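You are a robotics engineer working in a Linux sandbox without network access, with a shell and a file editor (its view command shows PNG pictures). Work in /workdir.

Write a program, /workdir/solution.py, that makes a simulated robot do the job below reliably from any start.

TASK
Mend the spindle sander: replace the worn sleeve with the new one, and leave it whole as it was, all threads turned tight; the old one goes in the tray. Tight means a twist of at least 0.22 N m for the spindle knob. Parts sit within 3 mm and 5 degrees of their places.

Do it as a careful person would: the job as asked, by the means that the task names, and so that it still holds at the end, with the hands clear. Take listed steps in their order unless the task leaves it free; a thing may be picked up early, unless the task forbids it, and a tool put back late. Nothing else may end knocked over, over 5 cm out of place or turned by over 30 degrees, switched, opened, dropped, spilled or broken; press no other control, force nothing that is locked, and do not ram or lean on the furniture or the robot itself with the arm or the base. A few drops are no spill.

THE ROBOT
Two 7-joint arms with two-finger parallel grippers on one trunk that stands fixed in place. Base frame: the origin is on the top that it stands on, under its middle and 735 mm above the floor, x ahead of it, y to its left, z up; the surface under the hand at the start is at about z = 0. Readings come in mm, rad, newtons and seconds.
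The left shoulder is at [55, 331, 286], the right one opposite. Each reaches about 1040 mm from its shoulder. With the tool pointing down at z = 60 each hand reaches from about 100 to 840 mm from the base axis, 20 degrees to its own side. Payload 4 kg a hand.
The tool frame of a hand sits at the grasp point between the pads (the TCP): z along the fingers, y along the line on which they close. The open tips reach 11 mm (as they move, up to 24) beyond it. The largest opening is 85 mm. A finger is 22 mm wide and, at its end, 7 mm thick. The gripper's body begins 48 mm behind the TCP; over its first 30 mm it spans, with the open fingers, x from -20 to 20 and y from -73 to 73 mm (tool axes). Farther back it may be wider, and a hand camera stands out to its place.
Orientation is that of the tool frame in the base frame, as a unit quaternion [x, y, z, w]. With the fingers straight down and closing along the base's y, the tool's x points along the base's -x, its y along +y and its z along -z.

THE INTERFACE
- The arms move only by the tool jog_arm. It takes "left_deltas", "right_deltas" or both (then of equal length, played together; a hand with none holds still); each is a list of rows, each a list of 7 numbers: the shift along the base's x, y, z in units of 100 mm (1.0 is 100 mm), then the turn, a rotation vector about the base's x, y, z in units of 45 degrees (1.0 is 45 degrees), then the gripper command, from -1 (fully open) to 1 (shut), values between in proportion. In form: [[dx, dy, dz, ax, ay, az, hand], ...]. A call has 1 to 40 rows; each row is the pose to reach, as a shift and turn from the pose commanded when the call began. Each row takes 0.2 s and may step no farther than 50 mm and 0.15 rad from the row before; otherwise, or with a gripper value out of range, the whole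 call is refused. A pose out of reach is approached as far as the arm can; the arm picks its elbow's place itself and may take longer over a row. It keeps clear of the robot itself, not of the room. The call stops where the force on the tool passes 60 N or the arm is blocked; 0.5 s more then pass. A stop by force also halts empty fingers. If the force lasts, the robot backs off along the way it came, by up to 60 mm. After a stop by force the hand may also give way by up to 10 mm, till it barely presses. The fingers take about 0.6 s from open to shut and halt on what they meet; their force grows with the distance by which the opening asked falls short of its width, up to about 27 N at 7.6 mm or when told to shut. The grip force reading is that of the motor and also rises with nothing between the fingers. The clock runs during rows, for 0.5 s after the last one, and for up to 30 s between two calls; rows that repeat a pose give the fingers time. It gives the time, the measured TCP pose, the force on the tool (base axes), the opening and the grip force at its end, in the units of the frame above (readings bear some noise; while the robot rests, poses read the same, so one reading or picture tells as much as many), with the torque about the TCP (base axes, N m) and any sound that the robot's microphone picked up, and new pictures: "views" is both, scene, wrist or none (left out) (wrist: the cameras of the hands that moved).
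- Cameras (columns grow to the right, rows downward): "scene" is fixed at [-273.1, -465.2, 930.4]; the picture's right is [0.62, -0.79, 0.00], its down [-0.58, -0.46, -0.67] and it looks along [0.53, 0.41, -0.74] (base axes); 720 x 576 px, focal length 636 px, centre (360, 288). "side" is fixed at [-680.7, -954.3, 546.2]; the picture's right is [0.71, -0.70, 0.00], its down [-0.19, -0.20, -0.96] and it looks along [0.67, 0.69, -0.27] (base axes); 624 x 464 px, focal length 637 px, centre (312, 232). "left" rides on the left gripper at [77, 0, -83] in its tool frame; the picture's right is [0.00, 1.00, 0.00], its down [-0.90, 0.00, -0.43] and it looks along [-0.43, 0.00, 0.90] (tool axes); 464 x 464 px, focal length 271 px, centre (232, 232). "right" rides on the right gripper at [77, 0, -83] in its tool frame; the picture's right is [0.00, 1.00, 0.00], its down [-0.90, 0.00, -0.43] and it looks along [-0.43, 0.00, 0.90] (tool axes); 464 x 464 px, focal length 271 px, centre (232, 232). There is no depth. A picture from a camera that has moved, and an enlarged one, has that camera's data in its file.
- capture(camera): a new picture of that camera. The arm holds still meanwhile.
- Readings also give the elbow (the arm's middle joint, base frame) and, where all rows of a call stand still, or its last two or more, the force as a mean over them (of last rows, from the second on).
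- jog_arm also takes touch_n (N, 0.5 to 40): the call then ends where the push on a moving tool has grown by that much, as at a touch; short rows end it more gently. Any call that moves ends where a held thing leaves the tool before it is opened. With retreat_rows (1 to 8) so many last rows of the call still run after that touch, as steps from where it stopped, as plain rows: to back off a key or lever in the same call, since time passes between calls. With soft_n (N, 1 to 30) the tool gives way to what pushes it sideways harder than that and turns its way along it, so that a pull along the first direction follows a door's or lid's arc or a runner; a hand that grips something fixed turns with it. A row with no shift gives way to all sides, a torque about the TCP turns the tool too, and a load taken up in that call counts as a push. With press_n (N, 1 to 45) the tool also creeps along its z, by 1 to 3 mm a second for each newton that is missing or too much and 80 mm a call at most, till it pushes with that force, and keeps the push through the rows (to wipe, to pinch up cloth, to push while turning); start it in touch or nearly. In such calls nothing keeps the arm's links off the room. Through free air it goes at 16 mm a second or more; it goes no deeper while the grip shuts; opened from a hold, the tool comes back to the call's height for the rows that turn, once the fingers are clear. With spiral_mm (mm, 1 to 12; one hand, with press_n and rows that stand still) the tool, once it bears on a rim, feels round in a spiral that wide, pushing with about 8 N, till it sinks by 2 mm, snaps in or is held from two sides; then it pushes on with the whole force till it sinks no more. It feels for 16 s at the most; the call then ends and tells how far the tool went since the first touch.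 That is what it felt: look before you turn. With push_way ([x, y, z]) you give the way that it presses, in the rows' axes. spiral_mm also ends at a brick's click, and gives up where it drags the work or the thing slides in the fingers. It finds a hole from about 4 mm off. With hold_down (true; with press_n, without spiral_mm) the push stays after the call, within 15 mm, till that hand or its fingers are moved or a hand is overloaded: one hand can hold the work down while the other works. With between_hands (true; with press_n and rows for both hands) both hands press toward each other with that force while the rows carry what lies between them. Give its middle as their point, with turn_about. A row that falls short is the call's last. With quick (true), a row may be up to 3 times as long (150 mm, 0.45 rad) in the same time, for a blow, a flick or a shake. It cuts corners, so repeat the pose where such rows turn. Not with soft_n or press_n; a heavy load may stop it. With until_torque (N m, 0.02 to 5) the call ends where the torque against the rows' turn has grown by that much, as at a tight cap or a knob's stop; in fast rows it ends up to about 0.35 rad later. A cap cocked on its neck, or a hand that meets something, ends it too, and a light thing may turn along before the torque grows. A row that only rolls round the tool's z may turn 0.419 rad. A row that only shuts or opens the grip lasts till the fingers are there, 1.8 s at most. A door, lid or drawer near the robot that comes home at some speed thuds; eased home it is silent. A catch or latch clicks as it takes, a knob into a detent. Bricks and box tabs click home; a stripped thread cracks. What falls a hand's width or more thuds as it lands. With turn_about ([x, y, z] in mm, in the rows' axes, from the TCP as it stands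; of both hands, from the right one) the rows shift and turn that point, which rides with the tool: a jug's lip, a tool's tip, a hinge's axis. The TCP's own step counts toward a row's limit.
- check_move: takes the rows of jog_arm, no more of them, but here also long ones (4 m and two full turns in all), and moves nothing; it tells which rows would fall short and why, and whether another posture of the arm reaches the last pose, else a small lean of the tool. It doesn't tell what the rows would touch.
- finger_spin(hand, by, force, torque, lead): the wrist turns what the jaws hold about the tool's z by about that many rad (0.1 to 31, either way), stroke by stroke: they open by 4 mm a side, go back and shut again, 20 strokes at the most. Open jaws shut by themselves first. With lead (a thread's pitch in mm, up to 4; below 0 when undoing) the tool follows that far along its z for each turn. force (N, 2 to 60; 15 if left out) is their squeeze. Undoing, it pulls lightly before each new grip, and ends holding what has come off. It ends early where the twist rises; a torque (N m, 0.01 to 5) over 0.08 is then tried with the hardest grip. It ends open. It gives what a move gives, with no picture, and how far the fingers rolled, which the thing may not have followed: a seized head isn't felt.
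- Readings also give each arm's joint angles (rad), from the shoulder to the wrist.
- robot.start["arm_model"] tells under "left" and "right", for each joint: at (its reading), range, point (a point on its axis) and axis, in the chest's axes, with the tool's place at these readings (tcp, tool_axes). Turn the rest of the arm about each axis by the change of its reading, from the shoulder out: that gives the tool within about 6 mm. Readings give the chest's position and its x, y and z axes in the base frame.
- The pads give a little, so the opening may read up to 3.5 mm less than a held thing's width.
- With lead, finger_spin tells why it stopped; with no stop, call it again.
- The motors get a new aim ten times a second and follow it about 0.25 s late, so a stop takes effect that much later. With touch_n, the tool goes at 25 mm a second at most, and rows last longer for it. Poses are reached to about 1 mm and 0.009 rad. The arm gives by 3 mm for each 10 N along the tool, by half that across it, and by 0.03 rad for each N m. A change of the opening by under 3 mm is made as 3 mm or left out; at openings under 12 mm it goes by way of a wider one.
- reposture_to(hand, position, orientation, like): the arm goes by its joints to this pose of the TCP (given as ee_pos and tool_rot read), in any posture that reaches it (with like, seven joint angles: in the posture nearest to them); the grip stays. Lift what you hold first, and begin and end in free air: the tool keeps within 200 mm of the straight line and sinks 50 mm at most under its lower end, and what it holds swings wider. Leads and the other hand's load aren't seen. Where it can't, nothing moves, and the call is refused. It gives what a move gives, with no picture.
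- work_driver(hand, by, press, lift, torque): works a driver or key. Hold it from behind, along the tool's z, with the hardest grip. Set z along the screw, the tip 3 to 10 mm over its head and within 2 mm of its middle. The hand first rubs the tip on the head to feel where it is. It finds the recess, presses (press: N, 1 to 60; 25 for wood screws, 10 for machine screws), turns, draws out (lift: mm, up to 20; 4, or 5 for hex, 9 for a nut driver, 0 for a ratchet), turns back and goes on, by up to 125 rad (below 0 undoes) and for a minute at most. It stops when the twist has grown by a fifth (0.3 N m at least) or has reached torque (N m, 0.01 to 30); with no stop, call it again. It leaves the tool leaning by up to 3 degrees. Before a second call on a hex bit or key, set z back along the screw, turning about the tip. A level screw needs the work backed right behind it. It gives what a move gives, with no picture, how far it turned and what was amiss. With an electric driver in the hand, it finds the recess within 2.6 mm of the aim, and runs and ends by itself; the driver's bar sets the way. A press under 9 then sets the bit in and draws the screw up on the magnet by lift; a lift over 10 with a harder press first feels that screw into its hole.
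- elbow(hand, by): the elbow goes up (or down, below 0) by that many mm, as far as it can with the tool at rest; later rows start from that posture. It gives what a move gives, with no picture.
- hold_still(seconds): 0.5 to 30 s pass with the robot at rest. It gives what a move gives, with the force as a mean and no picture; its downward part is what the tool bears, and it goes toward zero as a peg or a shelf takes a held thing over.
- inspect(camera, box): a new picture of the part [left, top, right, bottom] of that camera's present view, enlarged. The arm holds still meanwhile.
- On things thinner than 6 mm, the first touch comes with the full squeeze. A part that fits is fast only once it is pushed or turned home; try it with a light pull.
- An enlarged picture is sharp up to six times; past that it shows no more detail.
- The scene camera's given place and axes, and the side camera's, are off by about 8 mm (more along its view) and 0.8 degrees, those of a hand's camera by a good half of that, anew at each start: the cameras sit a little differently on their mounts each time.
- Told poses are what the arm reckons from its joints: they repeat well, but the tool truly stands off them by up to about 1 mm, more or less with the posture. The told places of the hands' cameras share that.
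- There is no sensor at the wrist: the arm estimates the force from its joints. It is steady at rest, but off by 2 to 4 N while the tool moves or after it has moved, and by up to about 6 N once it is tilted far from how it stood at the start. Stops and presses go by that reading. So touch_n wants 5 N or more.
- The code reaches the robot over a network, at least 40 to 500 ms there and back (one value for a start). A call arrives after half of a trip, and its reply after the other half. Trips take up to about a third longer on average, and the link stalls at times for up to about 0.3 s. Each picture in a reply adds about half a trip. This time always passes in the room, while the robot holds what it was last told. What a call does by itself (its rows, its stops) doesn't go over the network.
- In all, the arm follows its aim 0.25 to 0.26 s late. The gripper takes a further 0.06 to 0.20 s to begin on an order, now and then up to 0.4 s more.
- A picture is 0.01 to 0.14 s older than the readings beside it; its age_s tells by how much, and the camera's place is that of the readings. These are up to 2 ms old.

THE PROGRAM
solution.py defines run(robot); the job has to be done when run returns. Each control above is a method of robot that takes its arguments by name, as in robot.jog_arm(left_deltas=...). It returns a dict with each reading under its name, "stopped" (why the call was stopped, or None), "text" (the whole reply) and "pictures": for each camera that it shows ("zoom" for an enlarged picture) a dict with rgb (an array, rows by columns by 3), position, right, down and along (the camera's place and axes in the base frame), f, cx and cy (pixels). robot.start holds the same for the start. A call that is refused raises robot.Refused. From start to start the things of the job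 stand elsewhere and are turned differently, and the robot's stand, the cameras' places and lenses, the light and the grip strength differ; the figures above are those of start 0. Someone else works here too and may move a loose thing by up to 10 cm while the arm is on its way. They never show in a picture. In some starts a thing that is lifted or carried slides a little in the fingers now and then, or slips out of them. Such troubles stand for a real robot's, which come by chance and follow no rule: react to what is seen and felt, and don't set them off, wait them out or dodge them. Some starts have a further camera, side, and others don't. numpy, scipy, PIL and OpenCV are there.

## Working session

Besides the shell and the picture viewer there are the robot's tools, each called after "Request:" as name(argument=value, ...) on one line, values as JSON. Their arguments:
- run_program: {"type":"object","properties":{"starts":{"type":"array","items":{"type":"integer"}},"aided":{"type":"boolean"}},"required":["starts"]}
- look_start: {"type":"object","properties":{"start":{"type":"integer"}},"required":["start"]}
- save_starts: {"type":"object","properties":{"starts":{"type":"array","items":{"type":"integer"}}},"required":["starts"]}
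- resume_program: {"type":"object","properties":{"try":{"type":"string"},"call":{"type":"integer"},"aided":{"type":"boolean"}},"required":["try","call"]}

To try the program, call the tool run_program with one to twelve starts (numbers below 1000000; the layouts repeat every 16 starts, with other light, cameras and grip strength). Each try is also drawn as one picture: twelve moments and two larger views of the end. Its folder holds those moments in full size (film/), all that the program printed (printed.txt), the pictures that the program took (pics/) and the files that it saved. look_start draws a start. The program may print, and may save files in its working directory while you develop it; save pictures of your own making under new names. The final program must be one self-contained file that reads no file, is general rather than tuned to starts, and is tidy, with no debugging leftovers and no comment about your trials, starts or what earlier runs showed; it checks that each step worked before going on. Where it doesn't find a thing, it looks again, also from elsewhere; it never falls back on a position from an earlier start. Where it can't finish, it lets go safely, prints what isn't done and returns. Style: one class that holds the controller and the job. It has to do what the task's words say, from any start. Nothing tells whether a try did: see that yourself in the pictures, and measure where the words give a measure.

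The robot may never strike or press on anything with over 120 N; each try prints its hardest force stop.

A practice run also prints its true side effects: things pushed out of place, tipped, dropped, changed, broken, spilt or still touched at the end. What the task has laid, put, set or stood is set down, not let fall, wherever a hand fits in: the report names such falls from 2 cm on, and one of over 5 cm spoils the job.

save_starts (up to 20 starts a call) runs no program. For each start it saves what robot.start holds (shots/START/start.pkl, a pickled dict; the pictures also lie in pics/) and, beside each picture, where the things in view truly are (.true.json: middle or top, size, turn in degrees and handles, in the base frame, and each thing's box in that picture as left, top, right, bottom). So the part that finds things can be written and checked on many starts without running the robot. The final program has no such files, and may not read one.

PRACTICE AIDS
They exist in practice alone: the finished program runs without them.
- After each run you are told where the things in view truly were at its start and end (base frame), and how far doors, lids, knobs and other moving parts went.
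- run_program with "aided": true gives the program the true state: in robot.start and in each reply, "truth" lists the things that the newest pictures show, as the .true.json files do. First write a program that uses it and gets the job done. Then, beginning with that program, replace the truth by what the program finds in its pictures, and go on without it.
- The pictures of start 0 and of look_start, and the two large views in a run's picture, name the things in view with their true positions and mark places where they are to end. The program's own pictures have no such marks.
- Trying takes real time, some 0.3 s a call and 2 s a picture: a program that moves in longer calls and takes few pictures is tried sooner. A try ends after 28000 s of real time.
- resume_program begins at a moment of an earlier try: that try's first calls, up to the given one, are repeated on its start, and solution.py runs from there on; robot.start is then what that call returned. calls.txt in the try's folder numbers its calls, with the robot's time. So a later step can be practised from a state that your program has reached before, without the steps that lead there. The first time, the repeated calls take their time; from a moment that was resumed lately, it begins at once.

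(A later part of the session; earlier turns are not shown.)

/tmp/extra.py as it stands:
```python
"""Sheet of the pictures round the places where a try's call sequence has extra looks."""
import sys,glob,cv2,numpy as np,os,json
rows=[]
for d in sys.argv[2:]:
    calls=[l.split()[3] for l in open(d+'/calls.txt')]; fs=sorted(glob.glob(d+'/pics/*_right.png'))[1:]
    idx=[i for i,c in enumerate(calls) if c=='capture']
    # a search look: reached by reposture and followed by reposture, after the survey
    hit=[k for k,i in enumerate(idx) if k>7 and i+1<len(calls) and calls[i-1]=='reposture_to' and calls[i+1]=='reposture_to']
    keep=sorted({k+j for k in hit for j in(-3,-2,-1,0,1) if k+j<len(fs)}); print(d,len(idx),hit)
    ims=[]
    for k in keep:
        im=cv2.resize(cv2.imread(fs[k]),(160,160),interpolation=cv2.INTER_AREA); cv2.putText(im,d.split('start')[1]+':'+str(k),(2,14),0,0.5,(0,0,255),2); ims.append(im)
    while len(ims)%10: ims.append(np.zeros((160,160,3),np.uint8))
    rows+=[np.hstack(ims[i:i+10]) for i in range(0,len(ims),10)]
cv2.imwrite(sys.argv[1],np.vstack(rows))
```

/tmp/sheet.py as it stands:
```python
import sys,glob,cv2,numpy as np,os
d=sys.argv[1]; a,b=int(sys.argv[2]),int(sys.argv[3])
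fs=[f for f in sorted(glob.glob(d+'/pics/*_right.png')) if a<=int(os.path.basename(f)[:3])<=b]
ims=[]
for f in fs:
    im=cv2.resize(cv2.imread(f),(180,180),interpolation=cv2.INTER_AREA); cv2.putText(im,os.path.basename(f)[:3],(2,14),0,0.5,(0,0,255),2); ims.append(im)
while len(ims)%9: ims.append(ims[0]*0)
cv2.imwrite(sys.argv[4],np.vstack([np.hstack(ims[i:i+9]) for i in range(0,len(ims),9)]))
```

Request:
run_program(starts=[5001,5002,5003,5004,5005,5006,5007,5008,5009,5010,5011,5012])

```text
start 5001: the program ran to its end; ended at 691 s after 319 calls; force stops 0; side effects: none; picture: runs/059_start5001/film.png
truly, at the start (base frame, mm): new sleeve middle [23.0, 97.0, 37.0], turned -144.0 degrees; drum washer middle [186.0, 132.0, 116.0], turned -97.0 degrees; brass collar middle [186.0, 132.0, 127.0], turned -97.0 degrees; spindle guard middle [218.0, 129.0, 101.0], turned -97.0 degrees; spindle knob middle [186.0, 132.0, 147.0], turned -97.0 degrees; worn sleeve middle [186.0, 132.0, 73.0], turned -97.0 degrees; worn tray top [268.0, 359.0, 6.0], turned -97.0 degrees; leaflet middle [269.0, -229.0, 133.0], turned -96.0 degrees; tray middle [268.0, 359.0, 18.0], turned -97.0 degrees
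truly, at the end (base frame, mm): new sleeve middle [187.0, 132.0, 73.0], turned -165.0 degrees; drum washer middle [187.0, 132.0, 116.0], turned -6.0 degrees; brass collar middle [186.0, 132.0, 127.0], turned 158.0 degrees; spindle guard middle [219.0, 128.0, 101.0], turned -97.0 degrees; spindle knob middle [186.0, 132.0, 147.0], turned 150.0 degrees; worn sleeve middle [267.0, 360.0, 43.0], turned -112.0 degrees; worn tray top [268.0, 359.0, 6.0], turned -97.0 degrees; tray middle [268.0, 359.0, 18.0], turned -97.0 degrees; leaflet middle [269.0, -229.0, 133.0], turned -96.0 degrees

start 5002: the program ran to its end; ended at 654 s after 305 calls; force stops 0; side effects: none; picture: runs/059_start5002/film.png
truly, at the start (base frame, mm): new sleeve middle [85.0, -162.0, 37.0], turned -25.0 degrees; drum washer middle [186.0, 82.0, 116.0], turned -97.0 degrees; brass collar middle [186.0, 82.0, 127.0], turned -97.0 degrees; spindle guard middle [218.0, 79.0, 101.0], turned -97.0 degrees; spindle knob middle [186.0, 82.0, 147.0], turned -97.0 degrees; worn sleeve middle [186.0, 82.0, 73.0], turned -97.0 degrees; worn tray top [268.0, 309.0, 6.0], turned -97.0 degrees
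truly, at the end (base frame, mm): new sleeve middle [186.0, 82.0, 73.0], turned -32.0 degrees; drum washer middle [186.0, 82.0, 116.0], turned -97.0 degrees; brass collar middle [186.0, 83.0, 127.0], turned -52.0 degrees; spindle guard middle [218.0, 78.0, 101.0], turned -96.0 degrees; spindle knob middle [186.0, 82.0, 147.0], turned 40.0 degrees; worn sleeve middle [268.0, 311.0, 43.0], turned -97.0 degrees; worn tray top [268.0, 309.0, 6.0], turned -97.0 degrees; tray middle [268.0, 309.0, 18.0], turned -97.0 degrees; leaflet middle [292.0, -272.0, 133.0], turned -97.0 degrees

start 5003: the program ran to its end; ended at 711 s after 308 calls; force stops 0; side effects: none; picture: runs/059_start5003/film.png
truly, at the start (base frame, mm): new sleeve middle [122.0, -93.0, 37.0], turned -167.0 degrees; drum washer middle [186.0, 132.0, 116.0], turned -96.0 degrees; brass collar middle [186.0, 132.0, 127.0], turned -96.0 degrees; spindle guard middle [218.0, 129.0, 101.0], turned -96.0 degrees; spindle knob middle [186.0, 132.0, 147.0], turned -96.0 degrees; worn sleeve middle [186.0, 132.0, 73.0], turned -96.0 degrees; worn tray top [268.0, 360.0, 6.0], turned -96.0 degrees; leaflet middle [293.0, -222.0, 133.0], turned -96.0 degrees; tray middle [268.0, 360.0, 18.0], turned -96.0 degrees
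truly, at the end (base frame, mm): new sleeve middle [187.0, 132.0, 73.0], turned 172.0 degrees; drum washer middle [186.0, 133.0, 116.0], turned -111.0 degrees; brass collar middle [186.0, 133.0, 127.0], turned 74.0 degrees; spindle guard middle [218.0, 128.0, 101.0], turned -96.0 degrees; spindle knob middle [186.0, 132.0, 147.0], turned 147.0 degrees; worn sleeve middle [269.0, 359.0, 43.0], turned -96.0 degrees; worn tray top [268.0, 360.0, 6.0], turned -97.0 degrees; tray middle [268.0, 360.0, 18.0], turned -97.0 degrees; leaflet middle [293.0, -222.0, 133.0], turned -96.0 degrees

start 5004: the program ran to its end; ended at 681 s after 325 calls; force stops 0; side effects: none; picture: runs/059_start5004/film.png
truly, at the start (base frame, mm): new sleeve middle [125.0, -105.0, 37.0], turned -73.0 degrees; drum washer middle [186.0, 132.0, 116.0], turned -97.0 degrees; brass collar middle [186.0, 132.0, 127.0], turned -97.0 degrees; spindle guard middle [218.0, 129.0, 101.0], turned -97.0 degrees; spindle knob middle [186.0, 132.0, 147.0], turned -97.0 degrees; worn sleeve middle [186.0, 132.0, 73.0], turned -97.0 degrees; worn tray top [268.0, 359.0, 6.0], turned -97.0 degrees; leaflet middle [280.0, -219.0, 133.0], turned -93.0 degrees; tray middle [268.0, 359.0, 18.0], turned -97.0 degrees
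truly, at the end (base frame, mm): new sleeve middle [186.0, 132.0, 73.0], turned -80.0 degrees; drum washer middle [187.0, 132.0, 116.0], turned -127.0 degrees; brass collar middle [186.0, 132.0, 127.0], turned -81.0 degrees; spindle guard middle [218.0, 128.0, 101.0], turned -97.0 degrees; spindle knob middle [186.0, 132.0, 147.0], turned 121.0 degrees; worn sleeve middle [268.0, 360.0, 43.0], turned -96.0 degrees; worn tray top [268.0, 359.0, 6.0], turned -97.0 degrees; tray middle [268.0, 359.0, 18.0], turned -97.0 degrees; leaflet middle [280.0, -219.0, 133.0], turned -93.0 degrees

start 5005: the program ran to its end; ended at 690 s after 319 calls; force stops 0; side effects: none; picture: runs/059_start5005/film.png
truly, at the start (base frame, mm): new sleeve middle [110.0, -177.0, 37.0], turned 98.0 degrees; drum washer middle [186.0, 32.0, 116.0], turned -97.0 degrees; brass collar middle [186.0, 32.0, 127.0], turned -97.0 degrees; spindle guard middle [218.0, 29.0, 101.0], turned -97.0 degrees; spindle knob middle [186.0, 32.0, 147.0], turned -97.0 degrees; worn sleeve middle [186.0, 32.0, 73.0], turned -97.0 degrees; worn tray top [268.0, 259.0, 6.0], turned -97.0 degrees; leaflet middle [281.0, -319.0, 133.0], turned -99.0 degrees; tray middle [268.0, 259.0, 18.0], turned -97.0 degrees
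truly, at the end (base frame, mm): new sleeve middle [186.0, 32.0, 73.0], turned 91.0 degrees; drum washer middle [187.0, 32.0, 116.0], turned -52.0 degrees; brass collar middle [186.0, 33.0, 127.0], turned -112.0 degrees; spindle guard middle [218.0, 28.0, 101.0], turned -97.0 degrees; spindle knob middle [186.0, 32.0, 147.0], turned 39.0 degrees; worn sleeve middle [268.0, 260.0, 43.0], turned -96.0 degrees; worn tray top [268.0, 259.0, 6.0], turned -97.0 degrees; tray middle [268.0, 259.0, 18.0], turned -97.0 degrees; leaflet middle [281.0, -319.0, 133.0], turned -99.0 degrees

start 5006: the program ran to its end; ended at 676 s after 309 calls; force stops 0; side effects: none; picture: runs/059_start5006/film.png
truly, at the start (base frame, mm): new sleeve middle [41.0, -91.0, 37.0], turned -12.0 degrees; drum washer middle [186.0, 32.0, 116.0], turned -97.0 degrees; brass collar middle [186.0, 32.0, 127.0], turned -97.0 degrees; spindle guard middle [218.0, 29.0, 101.0], turned -97.0 degrees; spindle knob middle [186.0, 32.0, 147.0], turned -97.0 degrees; worn sleeve middle [186.0, 32.0, 73.0], turned -97.0 degrees; worn tray top [268.0, 259.0, 6.0], turned -97.0 degrees; tray middle [268.0, 259.0, 18.0], turned -97.0 degrees; leaflet middle [277.0, -323.0, 133.0], turned -93.0 degrees
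truly, at the end (base frame, mm): new sleeve middle [186.0, 33.0, 73.0], turned -140.0 degrees; drum washer middle [187.0, 32.0, 116.0], turned -141.0 degrees; brass collar middle [186.0, 33.0, 127.0], turned -52.0 degrees; spindle guard middle [219.0, 29.0, 101.0], turned -97.0 degrees; spindle knob middle [186.0, 32.0, 147.0], turned 39.0 degrees; worn sleeve middle [267.0, 259.0, 43.0], turned -127.0 degrees; worn tray top [268.0, 259.0, 6.0], turned -97.0 degrees; tray middle [268.0, 259.0, 18.0], turned -97.0 degrees; leaflet middle [277.0, -323.0, 133.0], turned -93.0 degrees

start 5007: the program ran to its end; ended at 684 s after 316 calls; force stops 0; side effects: none; picture: runs/059_start5007/film.png
truly, at the start (base frame, mm): new sleeve middle [24.0, -105.0, 37.0], turned -111.0 degrees; drum washer middle [186.0, 132.0, 116.0], turned -97.0 degrees; brass collar middle [186.0, 132.0, 127.0], turned -97.0 degrees; spindle guard middle [218.0, 129.0, 101.0], turned -97.0 degrees; spindle knob middle [186.0, 132.0, 147.0], turned -97.0 degrees; worn sleeve middle [186.0, 132.0, 73.0], turned -97.0 degrees; worn tray top [268.0, 359.0, 6.0], turned -97.0 degrees; leaflet middle [292.0, -222.0, 133.0], turned -97.0 degrees; tray middle [268.0, 359.0, 18.0], turned -97.0 degrees
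truly, at the end (base frame, mm): new sleeve middle [187.0, 132.0, 73.0], turned 78.0 degrees; drum washer middle [187.0, 133.0, 116.0], turned -126.0 degrees; brass collar middle [186.0, 133.0, 127.0], turned -21.0 degrees; spindle guard middle [218.0, 128.0, 101.0], turned -96.0 degrees; spindle knob middle [186.0, 132.0, 147.0], turned 147.0 degrees; worn sleeve middle [267.0, 359.0, 43.0], turned -97.0 degrees; worn tray top [268.0, 359.0, 6.0], turned -97.0 degrees; tray middle [268.0, 359.0, 18.0], turned -97.0 degrees; leaflet middle [292.0, -222.0, 133.0], turned -97.0 degrees

start 5008: the program ran to its end; ended at 687 s after 316 calls; force stops 0; side effects: none; picture: runs/059_start5008/film.png
truly, at the start (base frame, mm): new sleeve middle [59.0, -134.0, 37.0], turned -141.0 degrees; drum washer middle [186.0, 32.0, 116.0], turned -97.0 degrees; brass collar middle [186.0, 32.0, 127.0], turned -97.0 degrees; spindle guard middle [218.0, 29.0, 101.0], turned -97.0 degrees; spindle knob middle [186.0, 32.0, 147.0], turned -97.0 degrees; worn sleeve middle [186.0, 32.0, 73.0], turned -97.0 degrees; worn tray top [268.0, 259.0, 6.0], turned -97.0 degrees; leaflet middle [292.0, -322.0, 133.0], turned -97.0 degrees; tray middle [268.0, 259.0, 18.0], turned -97.0 degrees
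truly, at the end (base frame, mm): new sleeve middle [186.0, 33.0, 73.0], turned -132.0 degrees; drum washer middle [186.0, 33.0, 116.0], turned -21.0 degrees; brass collar middle [186.0, 33.0, 127.0], turned -112.0 degrees; spindle guard middle [218.0, 28.0, 101.0], turned -96.0 degrees; spindle knob middle [186.0, 32.0, 147.0], turned 47.0 degrees; worn sleeve middle [266.0, 260.0, 43.0], turned -96.0 degrees; worn tray top [268.0, 259.0, 6.0], turned -97.0 degrees; tray middle [268.0, 259.0, 18.0], turned -97.0 degrees; leaflet middle [292.0, -322.0, 133.0], turned -97.0 degrees

start 5009: the program ran to its end; ended at 717 s after 346 calls; force stops 0; side effects: none; picture: runs/059_start5009/film.png
truly, at the start (base frame, mm): new sleeve middle [373.0, 43.0, 37.0], turned 23.0 degrees; drum washer middle [186.0, 32.0, 116.0], turned -96.0 degrees; brass collar middle [186.0, 32.0, 127.0], turned -96.0 degrees; spindle guard middle [218.0, 29.0, 101.0], turned -96.0 degrees; spindle knob middle [186.0, 32.0, 147.0], turned -96.0 degrees; worn sleeve middle [186.0, 32.0, 73.0], turned -96.0 degrees; worn tray top [268.0, 260.0, 6.0], turned -96.0 degrees; tray middle [268.0, 260.0, 18.0], turned -96.0 degrees
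truly, at the end (base frame, mm): new sleeve middle [187.0, 32.0, 73.0], turned 2.0 degrees; drum washer middle [186.0, 33.0, 116.0], turned 38.0 degrees; brass collar middle [186.0, 33.0, 127.0], turned -157.0 degrees; spindle guard middle [219.0, 29.0, 101.0], turned -96.0 degrees; spindle knob middle [186.0, 32.0, 147.0], turned 42.0 degrees; worn sleeve middle [268.0, 260.0, 43.0], turned -96.0 degrees; worn tray top [268.0, 260.0, 6.0], turned -97.0 degrees; tray middle [268.0, 260.0, 18.0], turned -97.0 degrees; leaflet middle [251.0, -316.0, 133.0], turned -99.0 degrees

start 5010: the program ran to its end; ended at 898 s after 394 calls; force stops 0; side effects: none; picture: runs/059_start5010/film.png
truly, at the start (base frame, mm): new sleeve middle [95.0, -88.0, 37.0], turned -84.0 degrees; drum washer middle [186.0, 132.0, 116.0], turned -97.0 degrees; brass collar middle [186.0, 132.0, 127.0], turned -97.0 degrees; spindle guard middle [218.0, 129.0, 101.0], turned -97.0 degrees; spindle knob middle [186.0, 132.0, 147.0], turned -97.0 degrees; worn sleeve middle [186.0, 132.0, 73.0], turned -97.0 degrees; worn tray top [268.0, 359.0, 6.0], turned -97.0 degrees; leaflet middle [279.0, -215.0, 133.0], turned -95.0 degrees
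truly, at the end (base frame, mm): new sleeve middle [186.0, 133.0, 73.0], turned -91.0 degrees; drum washer middle [187.0, 132.0, 116.0], turned -22.0 degrees; brass collar middle [187.0, 132.0, 127.0], turned -113.0 degrees; spindle guard middle [219.0, 129.0, 101.0], turned -97.0 degrees; spindle knob middle [186.0, 132.0, 147.0], turned 149.0 degrees; worn sleeve middle [268.0, 359.0, 43.0], turned -112.0 degrees; worn tray top [268.0, 359.0, 6.0], turned -97.0 degrees; tray middle [268.0, 359.0, 18.0], turned -97.0 degrees; leaflet middle [279.0, -215.0, 133.0], turned -95.0 degrees

start 5011: the program ran to its end; ended at 708 s after 331 calls; force stops 0; side effects: none; picture: runs/059_start5011/film.png
truly, at the start (base frame, mm): new sleeve middle [103.0, -82.0, 37.0], turned -6.0 degrees; drum washer middle [186.0, 132.0, 116.0], turned -96.0 degrees; brass collar middle [186.0, 132.0, 127.0], turned -96.0 degrees; spindle guard middle [218.0, 129.0, 101.0], turned -96.0 degrees; spindle knob middle [186.0, 132.0, 147.0], turned -96.0 degrees; worn sleeve middle [186.0, 132.0, 73.0], turned -96.0 degrees; worn tray top [268.0, 360.0, 6.0], turned -96.0 degrees; leaflet middle [293.0, -222.0, 133.0], turned -96.0 degrees; tray middle [268.0, 360.0, 18.0], turned -96.0 degrees
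truly, at the end (base frame, mm): new sleeve middle [187.0, 132.0, 73.0], turned -41.0 degrees; drum washer middle [187.0, 132.0, 116.0], turned -113.0 degrees; brass collar middle [187.0, 132.0, 127.0], turned -121.0 degrees; spindle guard middle [219.0, 129.0, 101.0], turned -96.0 degrees; spindle knob middle [186.0, 132.0, 147.0], turned 149.0 degrees; worn sleeve middle [267.0, 359.0, 43.0], turned -97.0 degrees; worn tray top [268.0, 360.0, 6.0], turned -96.0 degrees; tray middle [268.0, 360.0, 18.0], turned -96.0 degrees; leaflet middle [293.0, -222.0, 133.0], turned -96.0 degrees

start 5012: the program ran to its end; ended at 722 s after 313 calls; force stops 0; side effects: none; picture: runs/059_start5012/film.png
truly, at the start (base frame, mm): new sleeve middle [51.0, -113.0, 37.0], turned -177.0 degrees; drum washer middle [186.0, 32.0, 116.0], turned -97.0 degrees; brass collar middle [186.0, 32.0, 127.0], turned -97.0 degrees; spindle guard middle [218.0, 29.0, 101.0], turned -97.0 degrees; spindle knob middle [186.0, 32.0, 147.0], turned -97.0 degrees; worn sleeve middle [186.0, 32.0, 73.0], turned -97.0 degrees; worn tray top [268.0, 259.0, 6.0], turned -97.0 degrees; tray middle [268.0, 259.0, 18.0], turned -97.0 degrees
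truly, at the end (base frame, mm): new sleeve middle [186.0, 32.0, 73.0], turned -168.0 degrees; drum washer middle [186.0, 32.0, 116.0], turned 54.0 degrees; brass collar middle [187.0, 32.0, 127.0], turned -67.0 degrees; spindle guard middle [219.0, 29.0, 101.0], turned -97.0 degrees; spindle knob middle [186.0, 32.0, 147.0], turned 42.0 degrees; worn sleeve middle [268.0, 260.0, 43.0], turned -126.0 degrees; worn tray top [268.0, 259.0, 6.0], turned -97.0 degrees; tray middle [268.0, 259.0, 18.0], turned -97.0 degrees; leaflet middle [278.0, -326.0, 133.0], turned -95.0 degrees
```

```bash
cd /workdir; for d in runs/*_start50??; do echo "$d printed=$(wc -c < $d/printed.txt) spins=$(grep -c finger_spin $d/calls.txt) captures=$(grep -c capture $d/calls.txt) calls=$(wc -l < $d/calls.txt)"; cat $d/printed.txt; done
```

```text
runs/059_start5001 printed=0 spins=4 captures=67 calls=319
runs/059_start5002 printed=0 spins=4 captures=67 calls=305
runs/059_start5003 printed=0 spins=2 captures=67 calls=308
runs/059_start5004 printed=0 spins=2 captures=69 calls=325
runs/059_start5005 printed=0 spins=3 captures=67 calls=319
runs/059_start5006 printed=0 spins=2 captures=67 calls=309
runs/059_start5007 printed=0 spins=2 captures=67 calls=316
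runs/059_start5008 printed=0 spins=2 captures=67 calls=316
runs/059_start5009 printed=0 spins=2 captures=81 calls=346
runs/059_start5010 printed=0 spins=3 captures=91 calls=394
runs/059_start5011 printed=0 spins=2 captures=74 calls=331
runs/059_start5012 printed=0 spins=2 captures=67 calls=313
```

```bash
cd /workdir; cmp solution.py runs/059_start5012/solution.py && echo "solution.py is the version that ran 5001-5012"; python3 /tmp/extra.py /tmp/x.png runs/059_start{5004,5009,5011}; python3 /tmp/sheet.py runs/059_start5010 120 500 /tmp/s5010.png
```

```text
solution.py is the version that ran 5001-5012
runs/059_start5004 69 []
runs/059_start5009 81 [49, 50, 56, 57]
runs/059_start5011 74 [49, 50]
```

View /tmp/x.png

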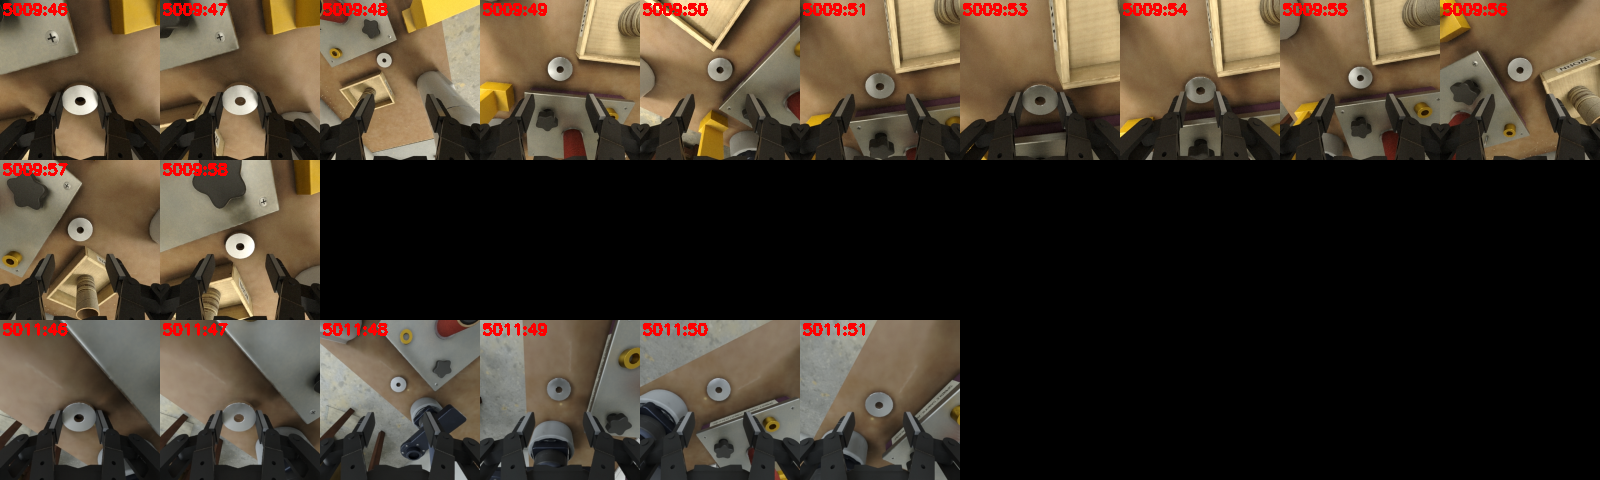

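View /tmp/s5010.png

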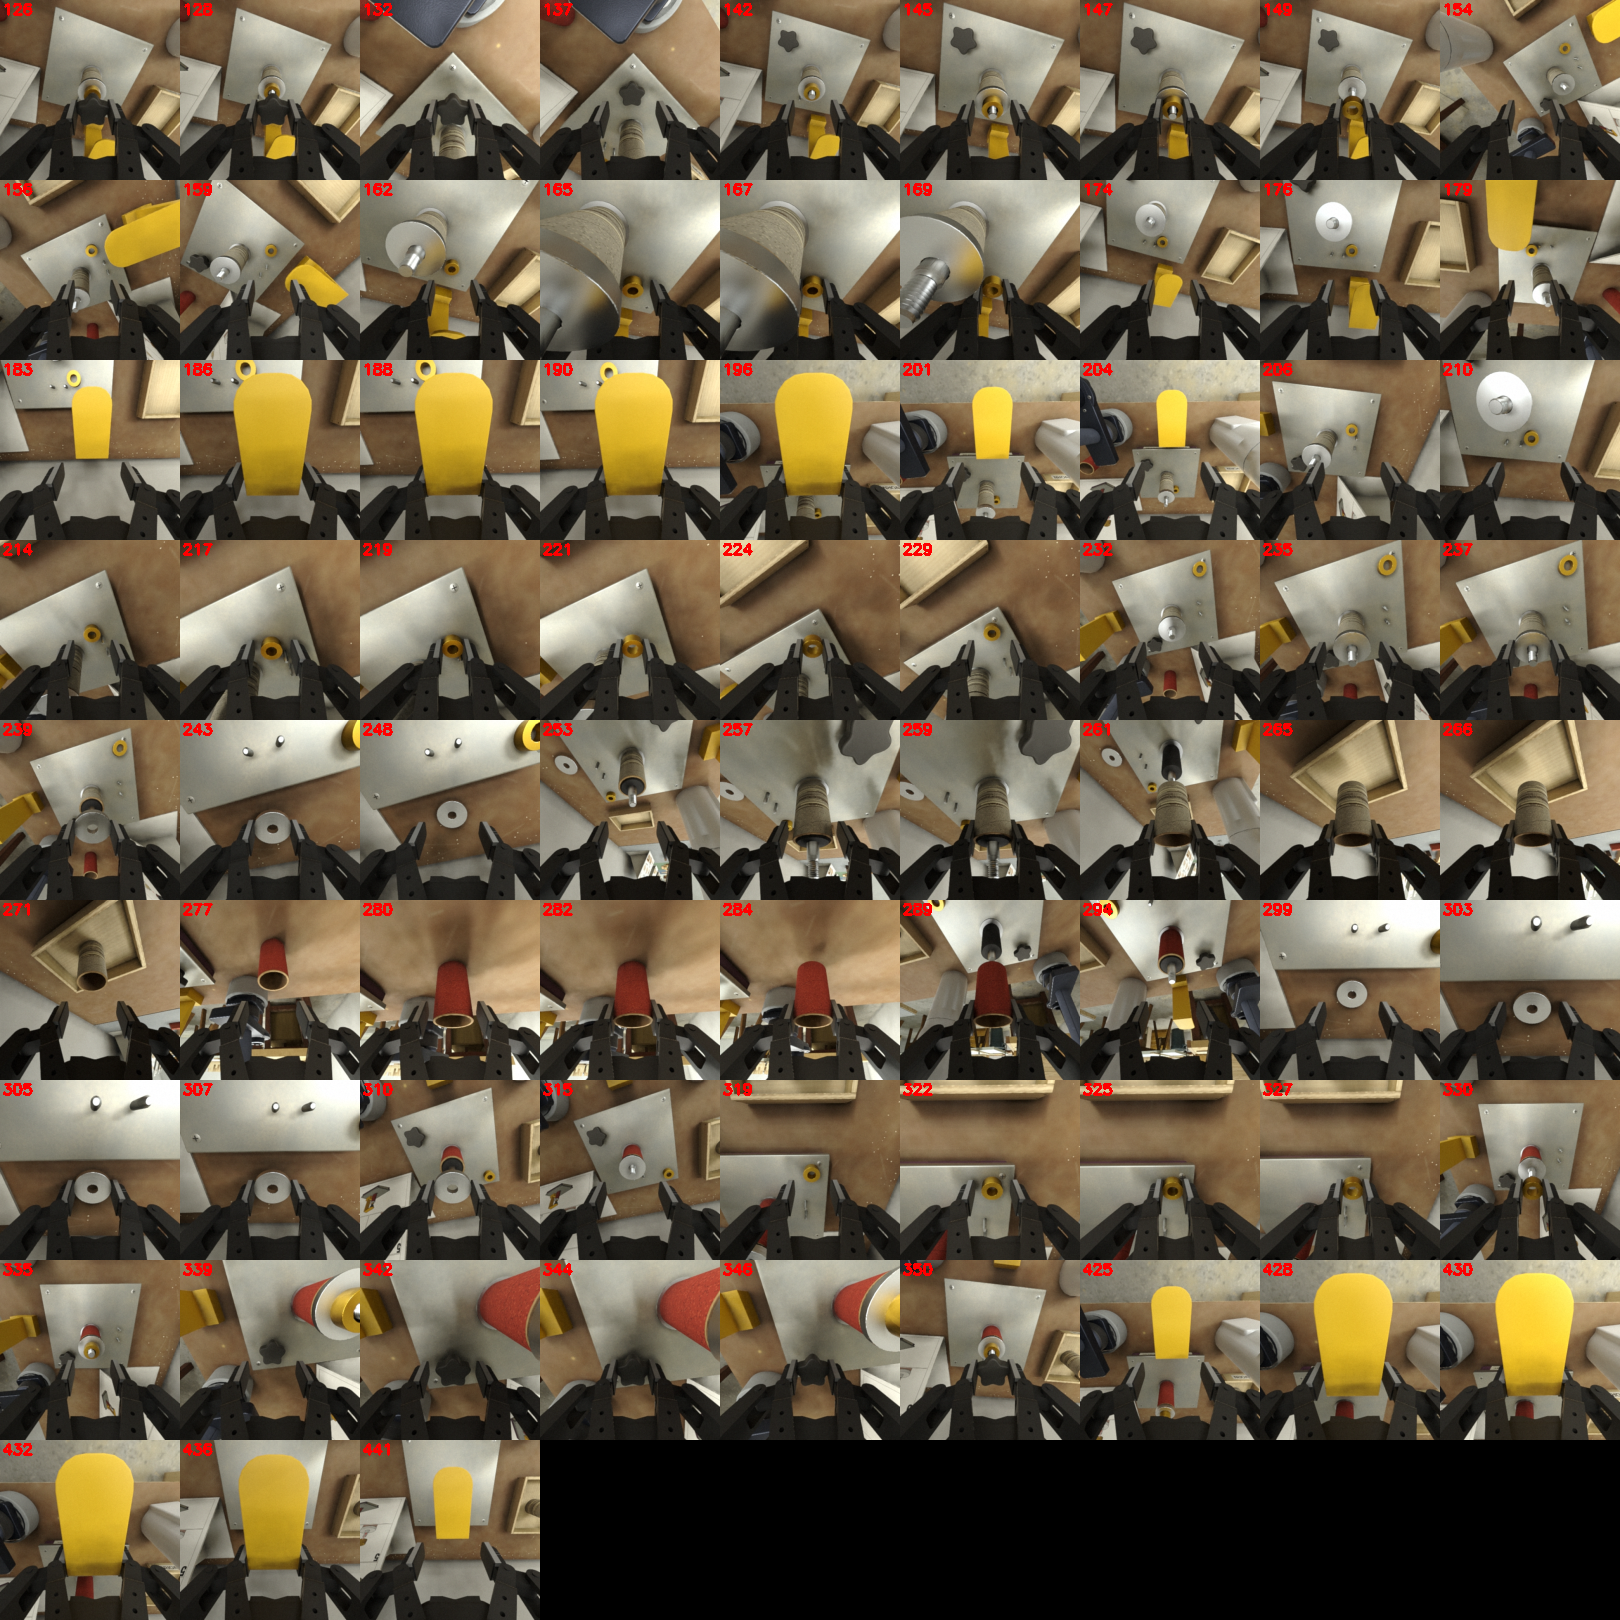

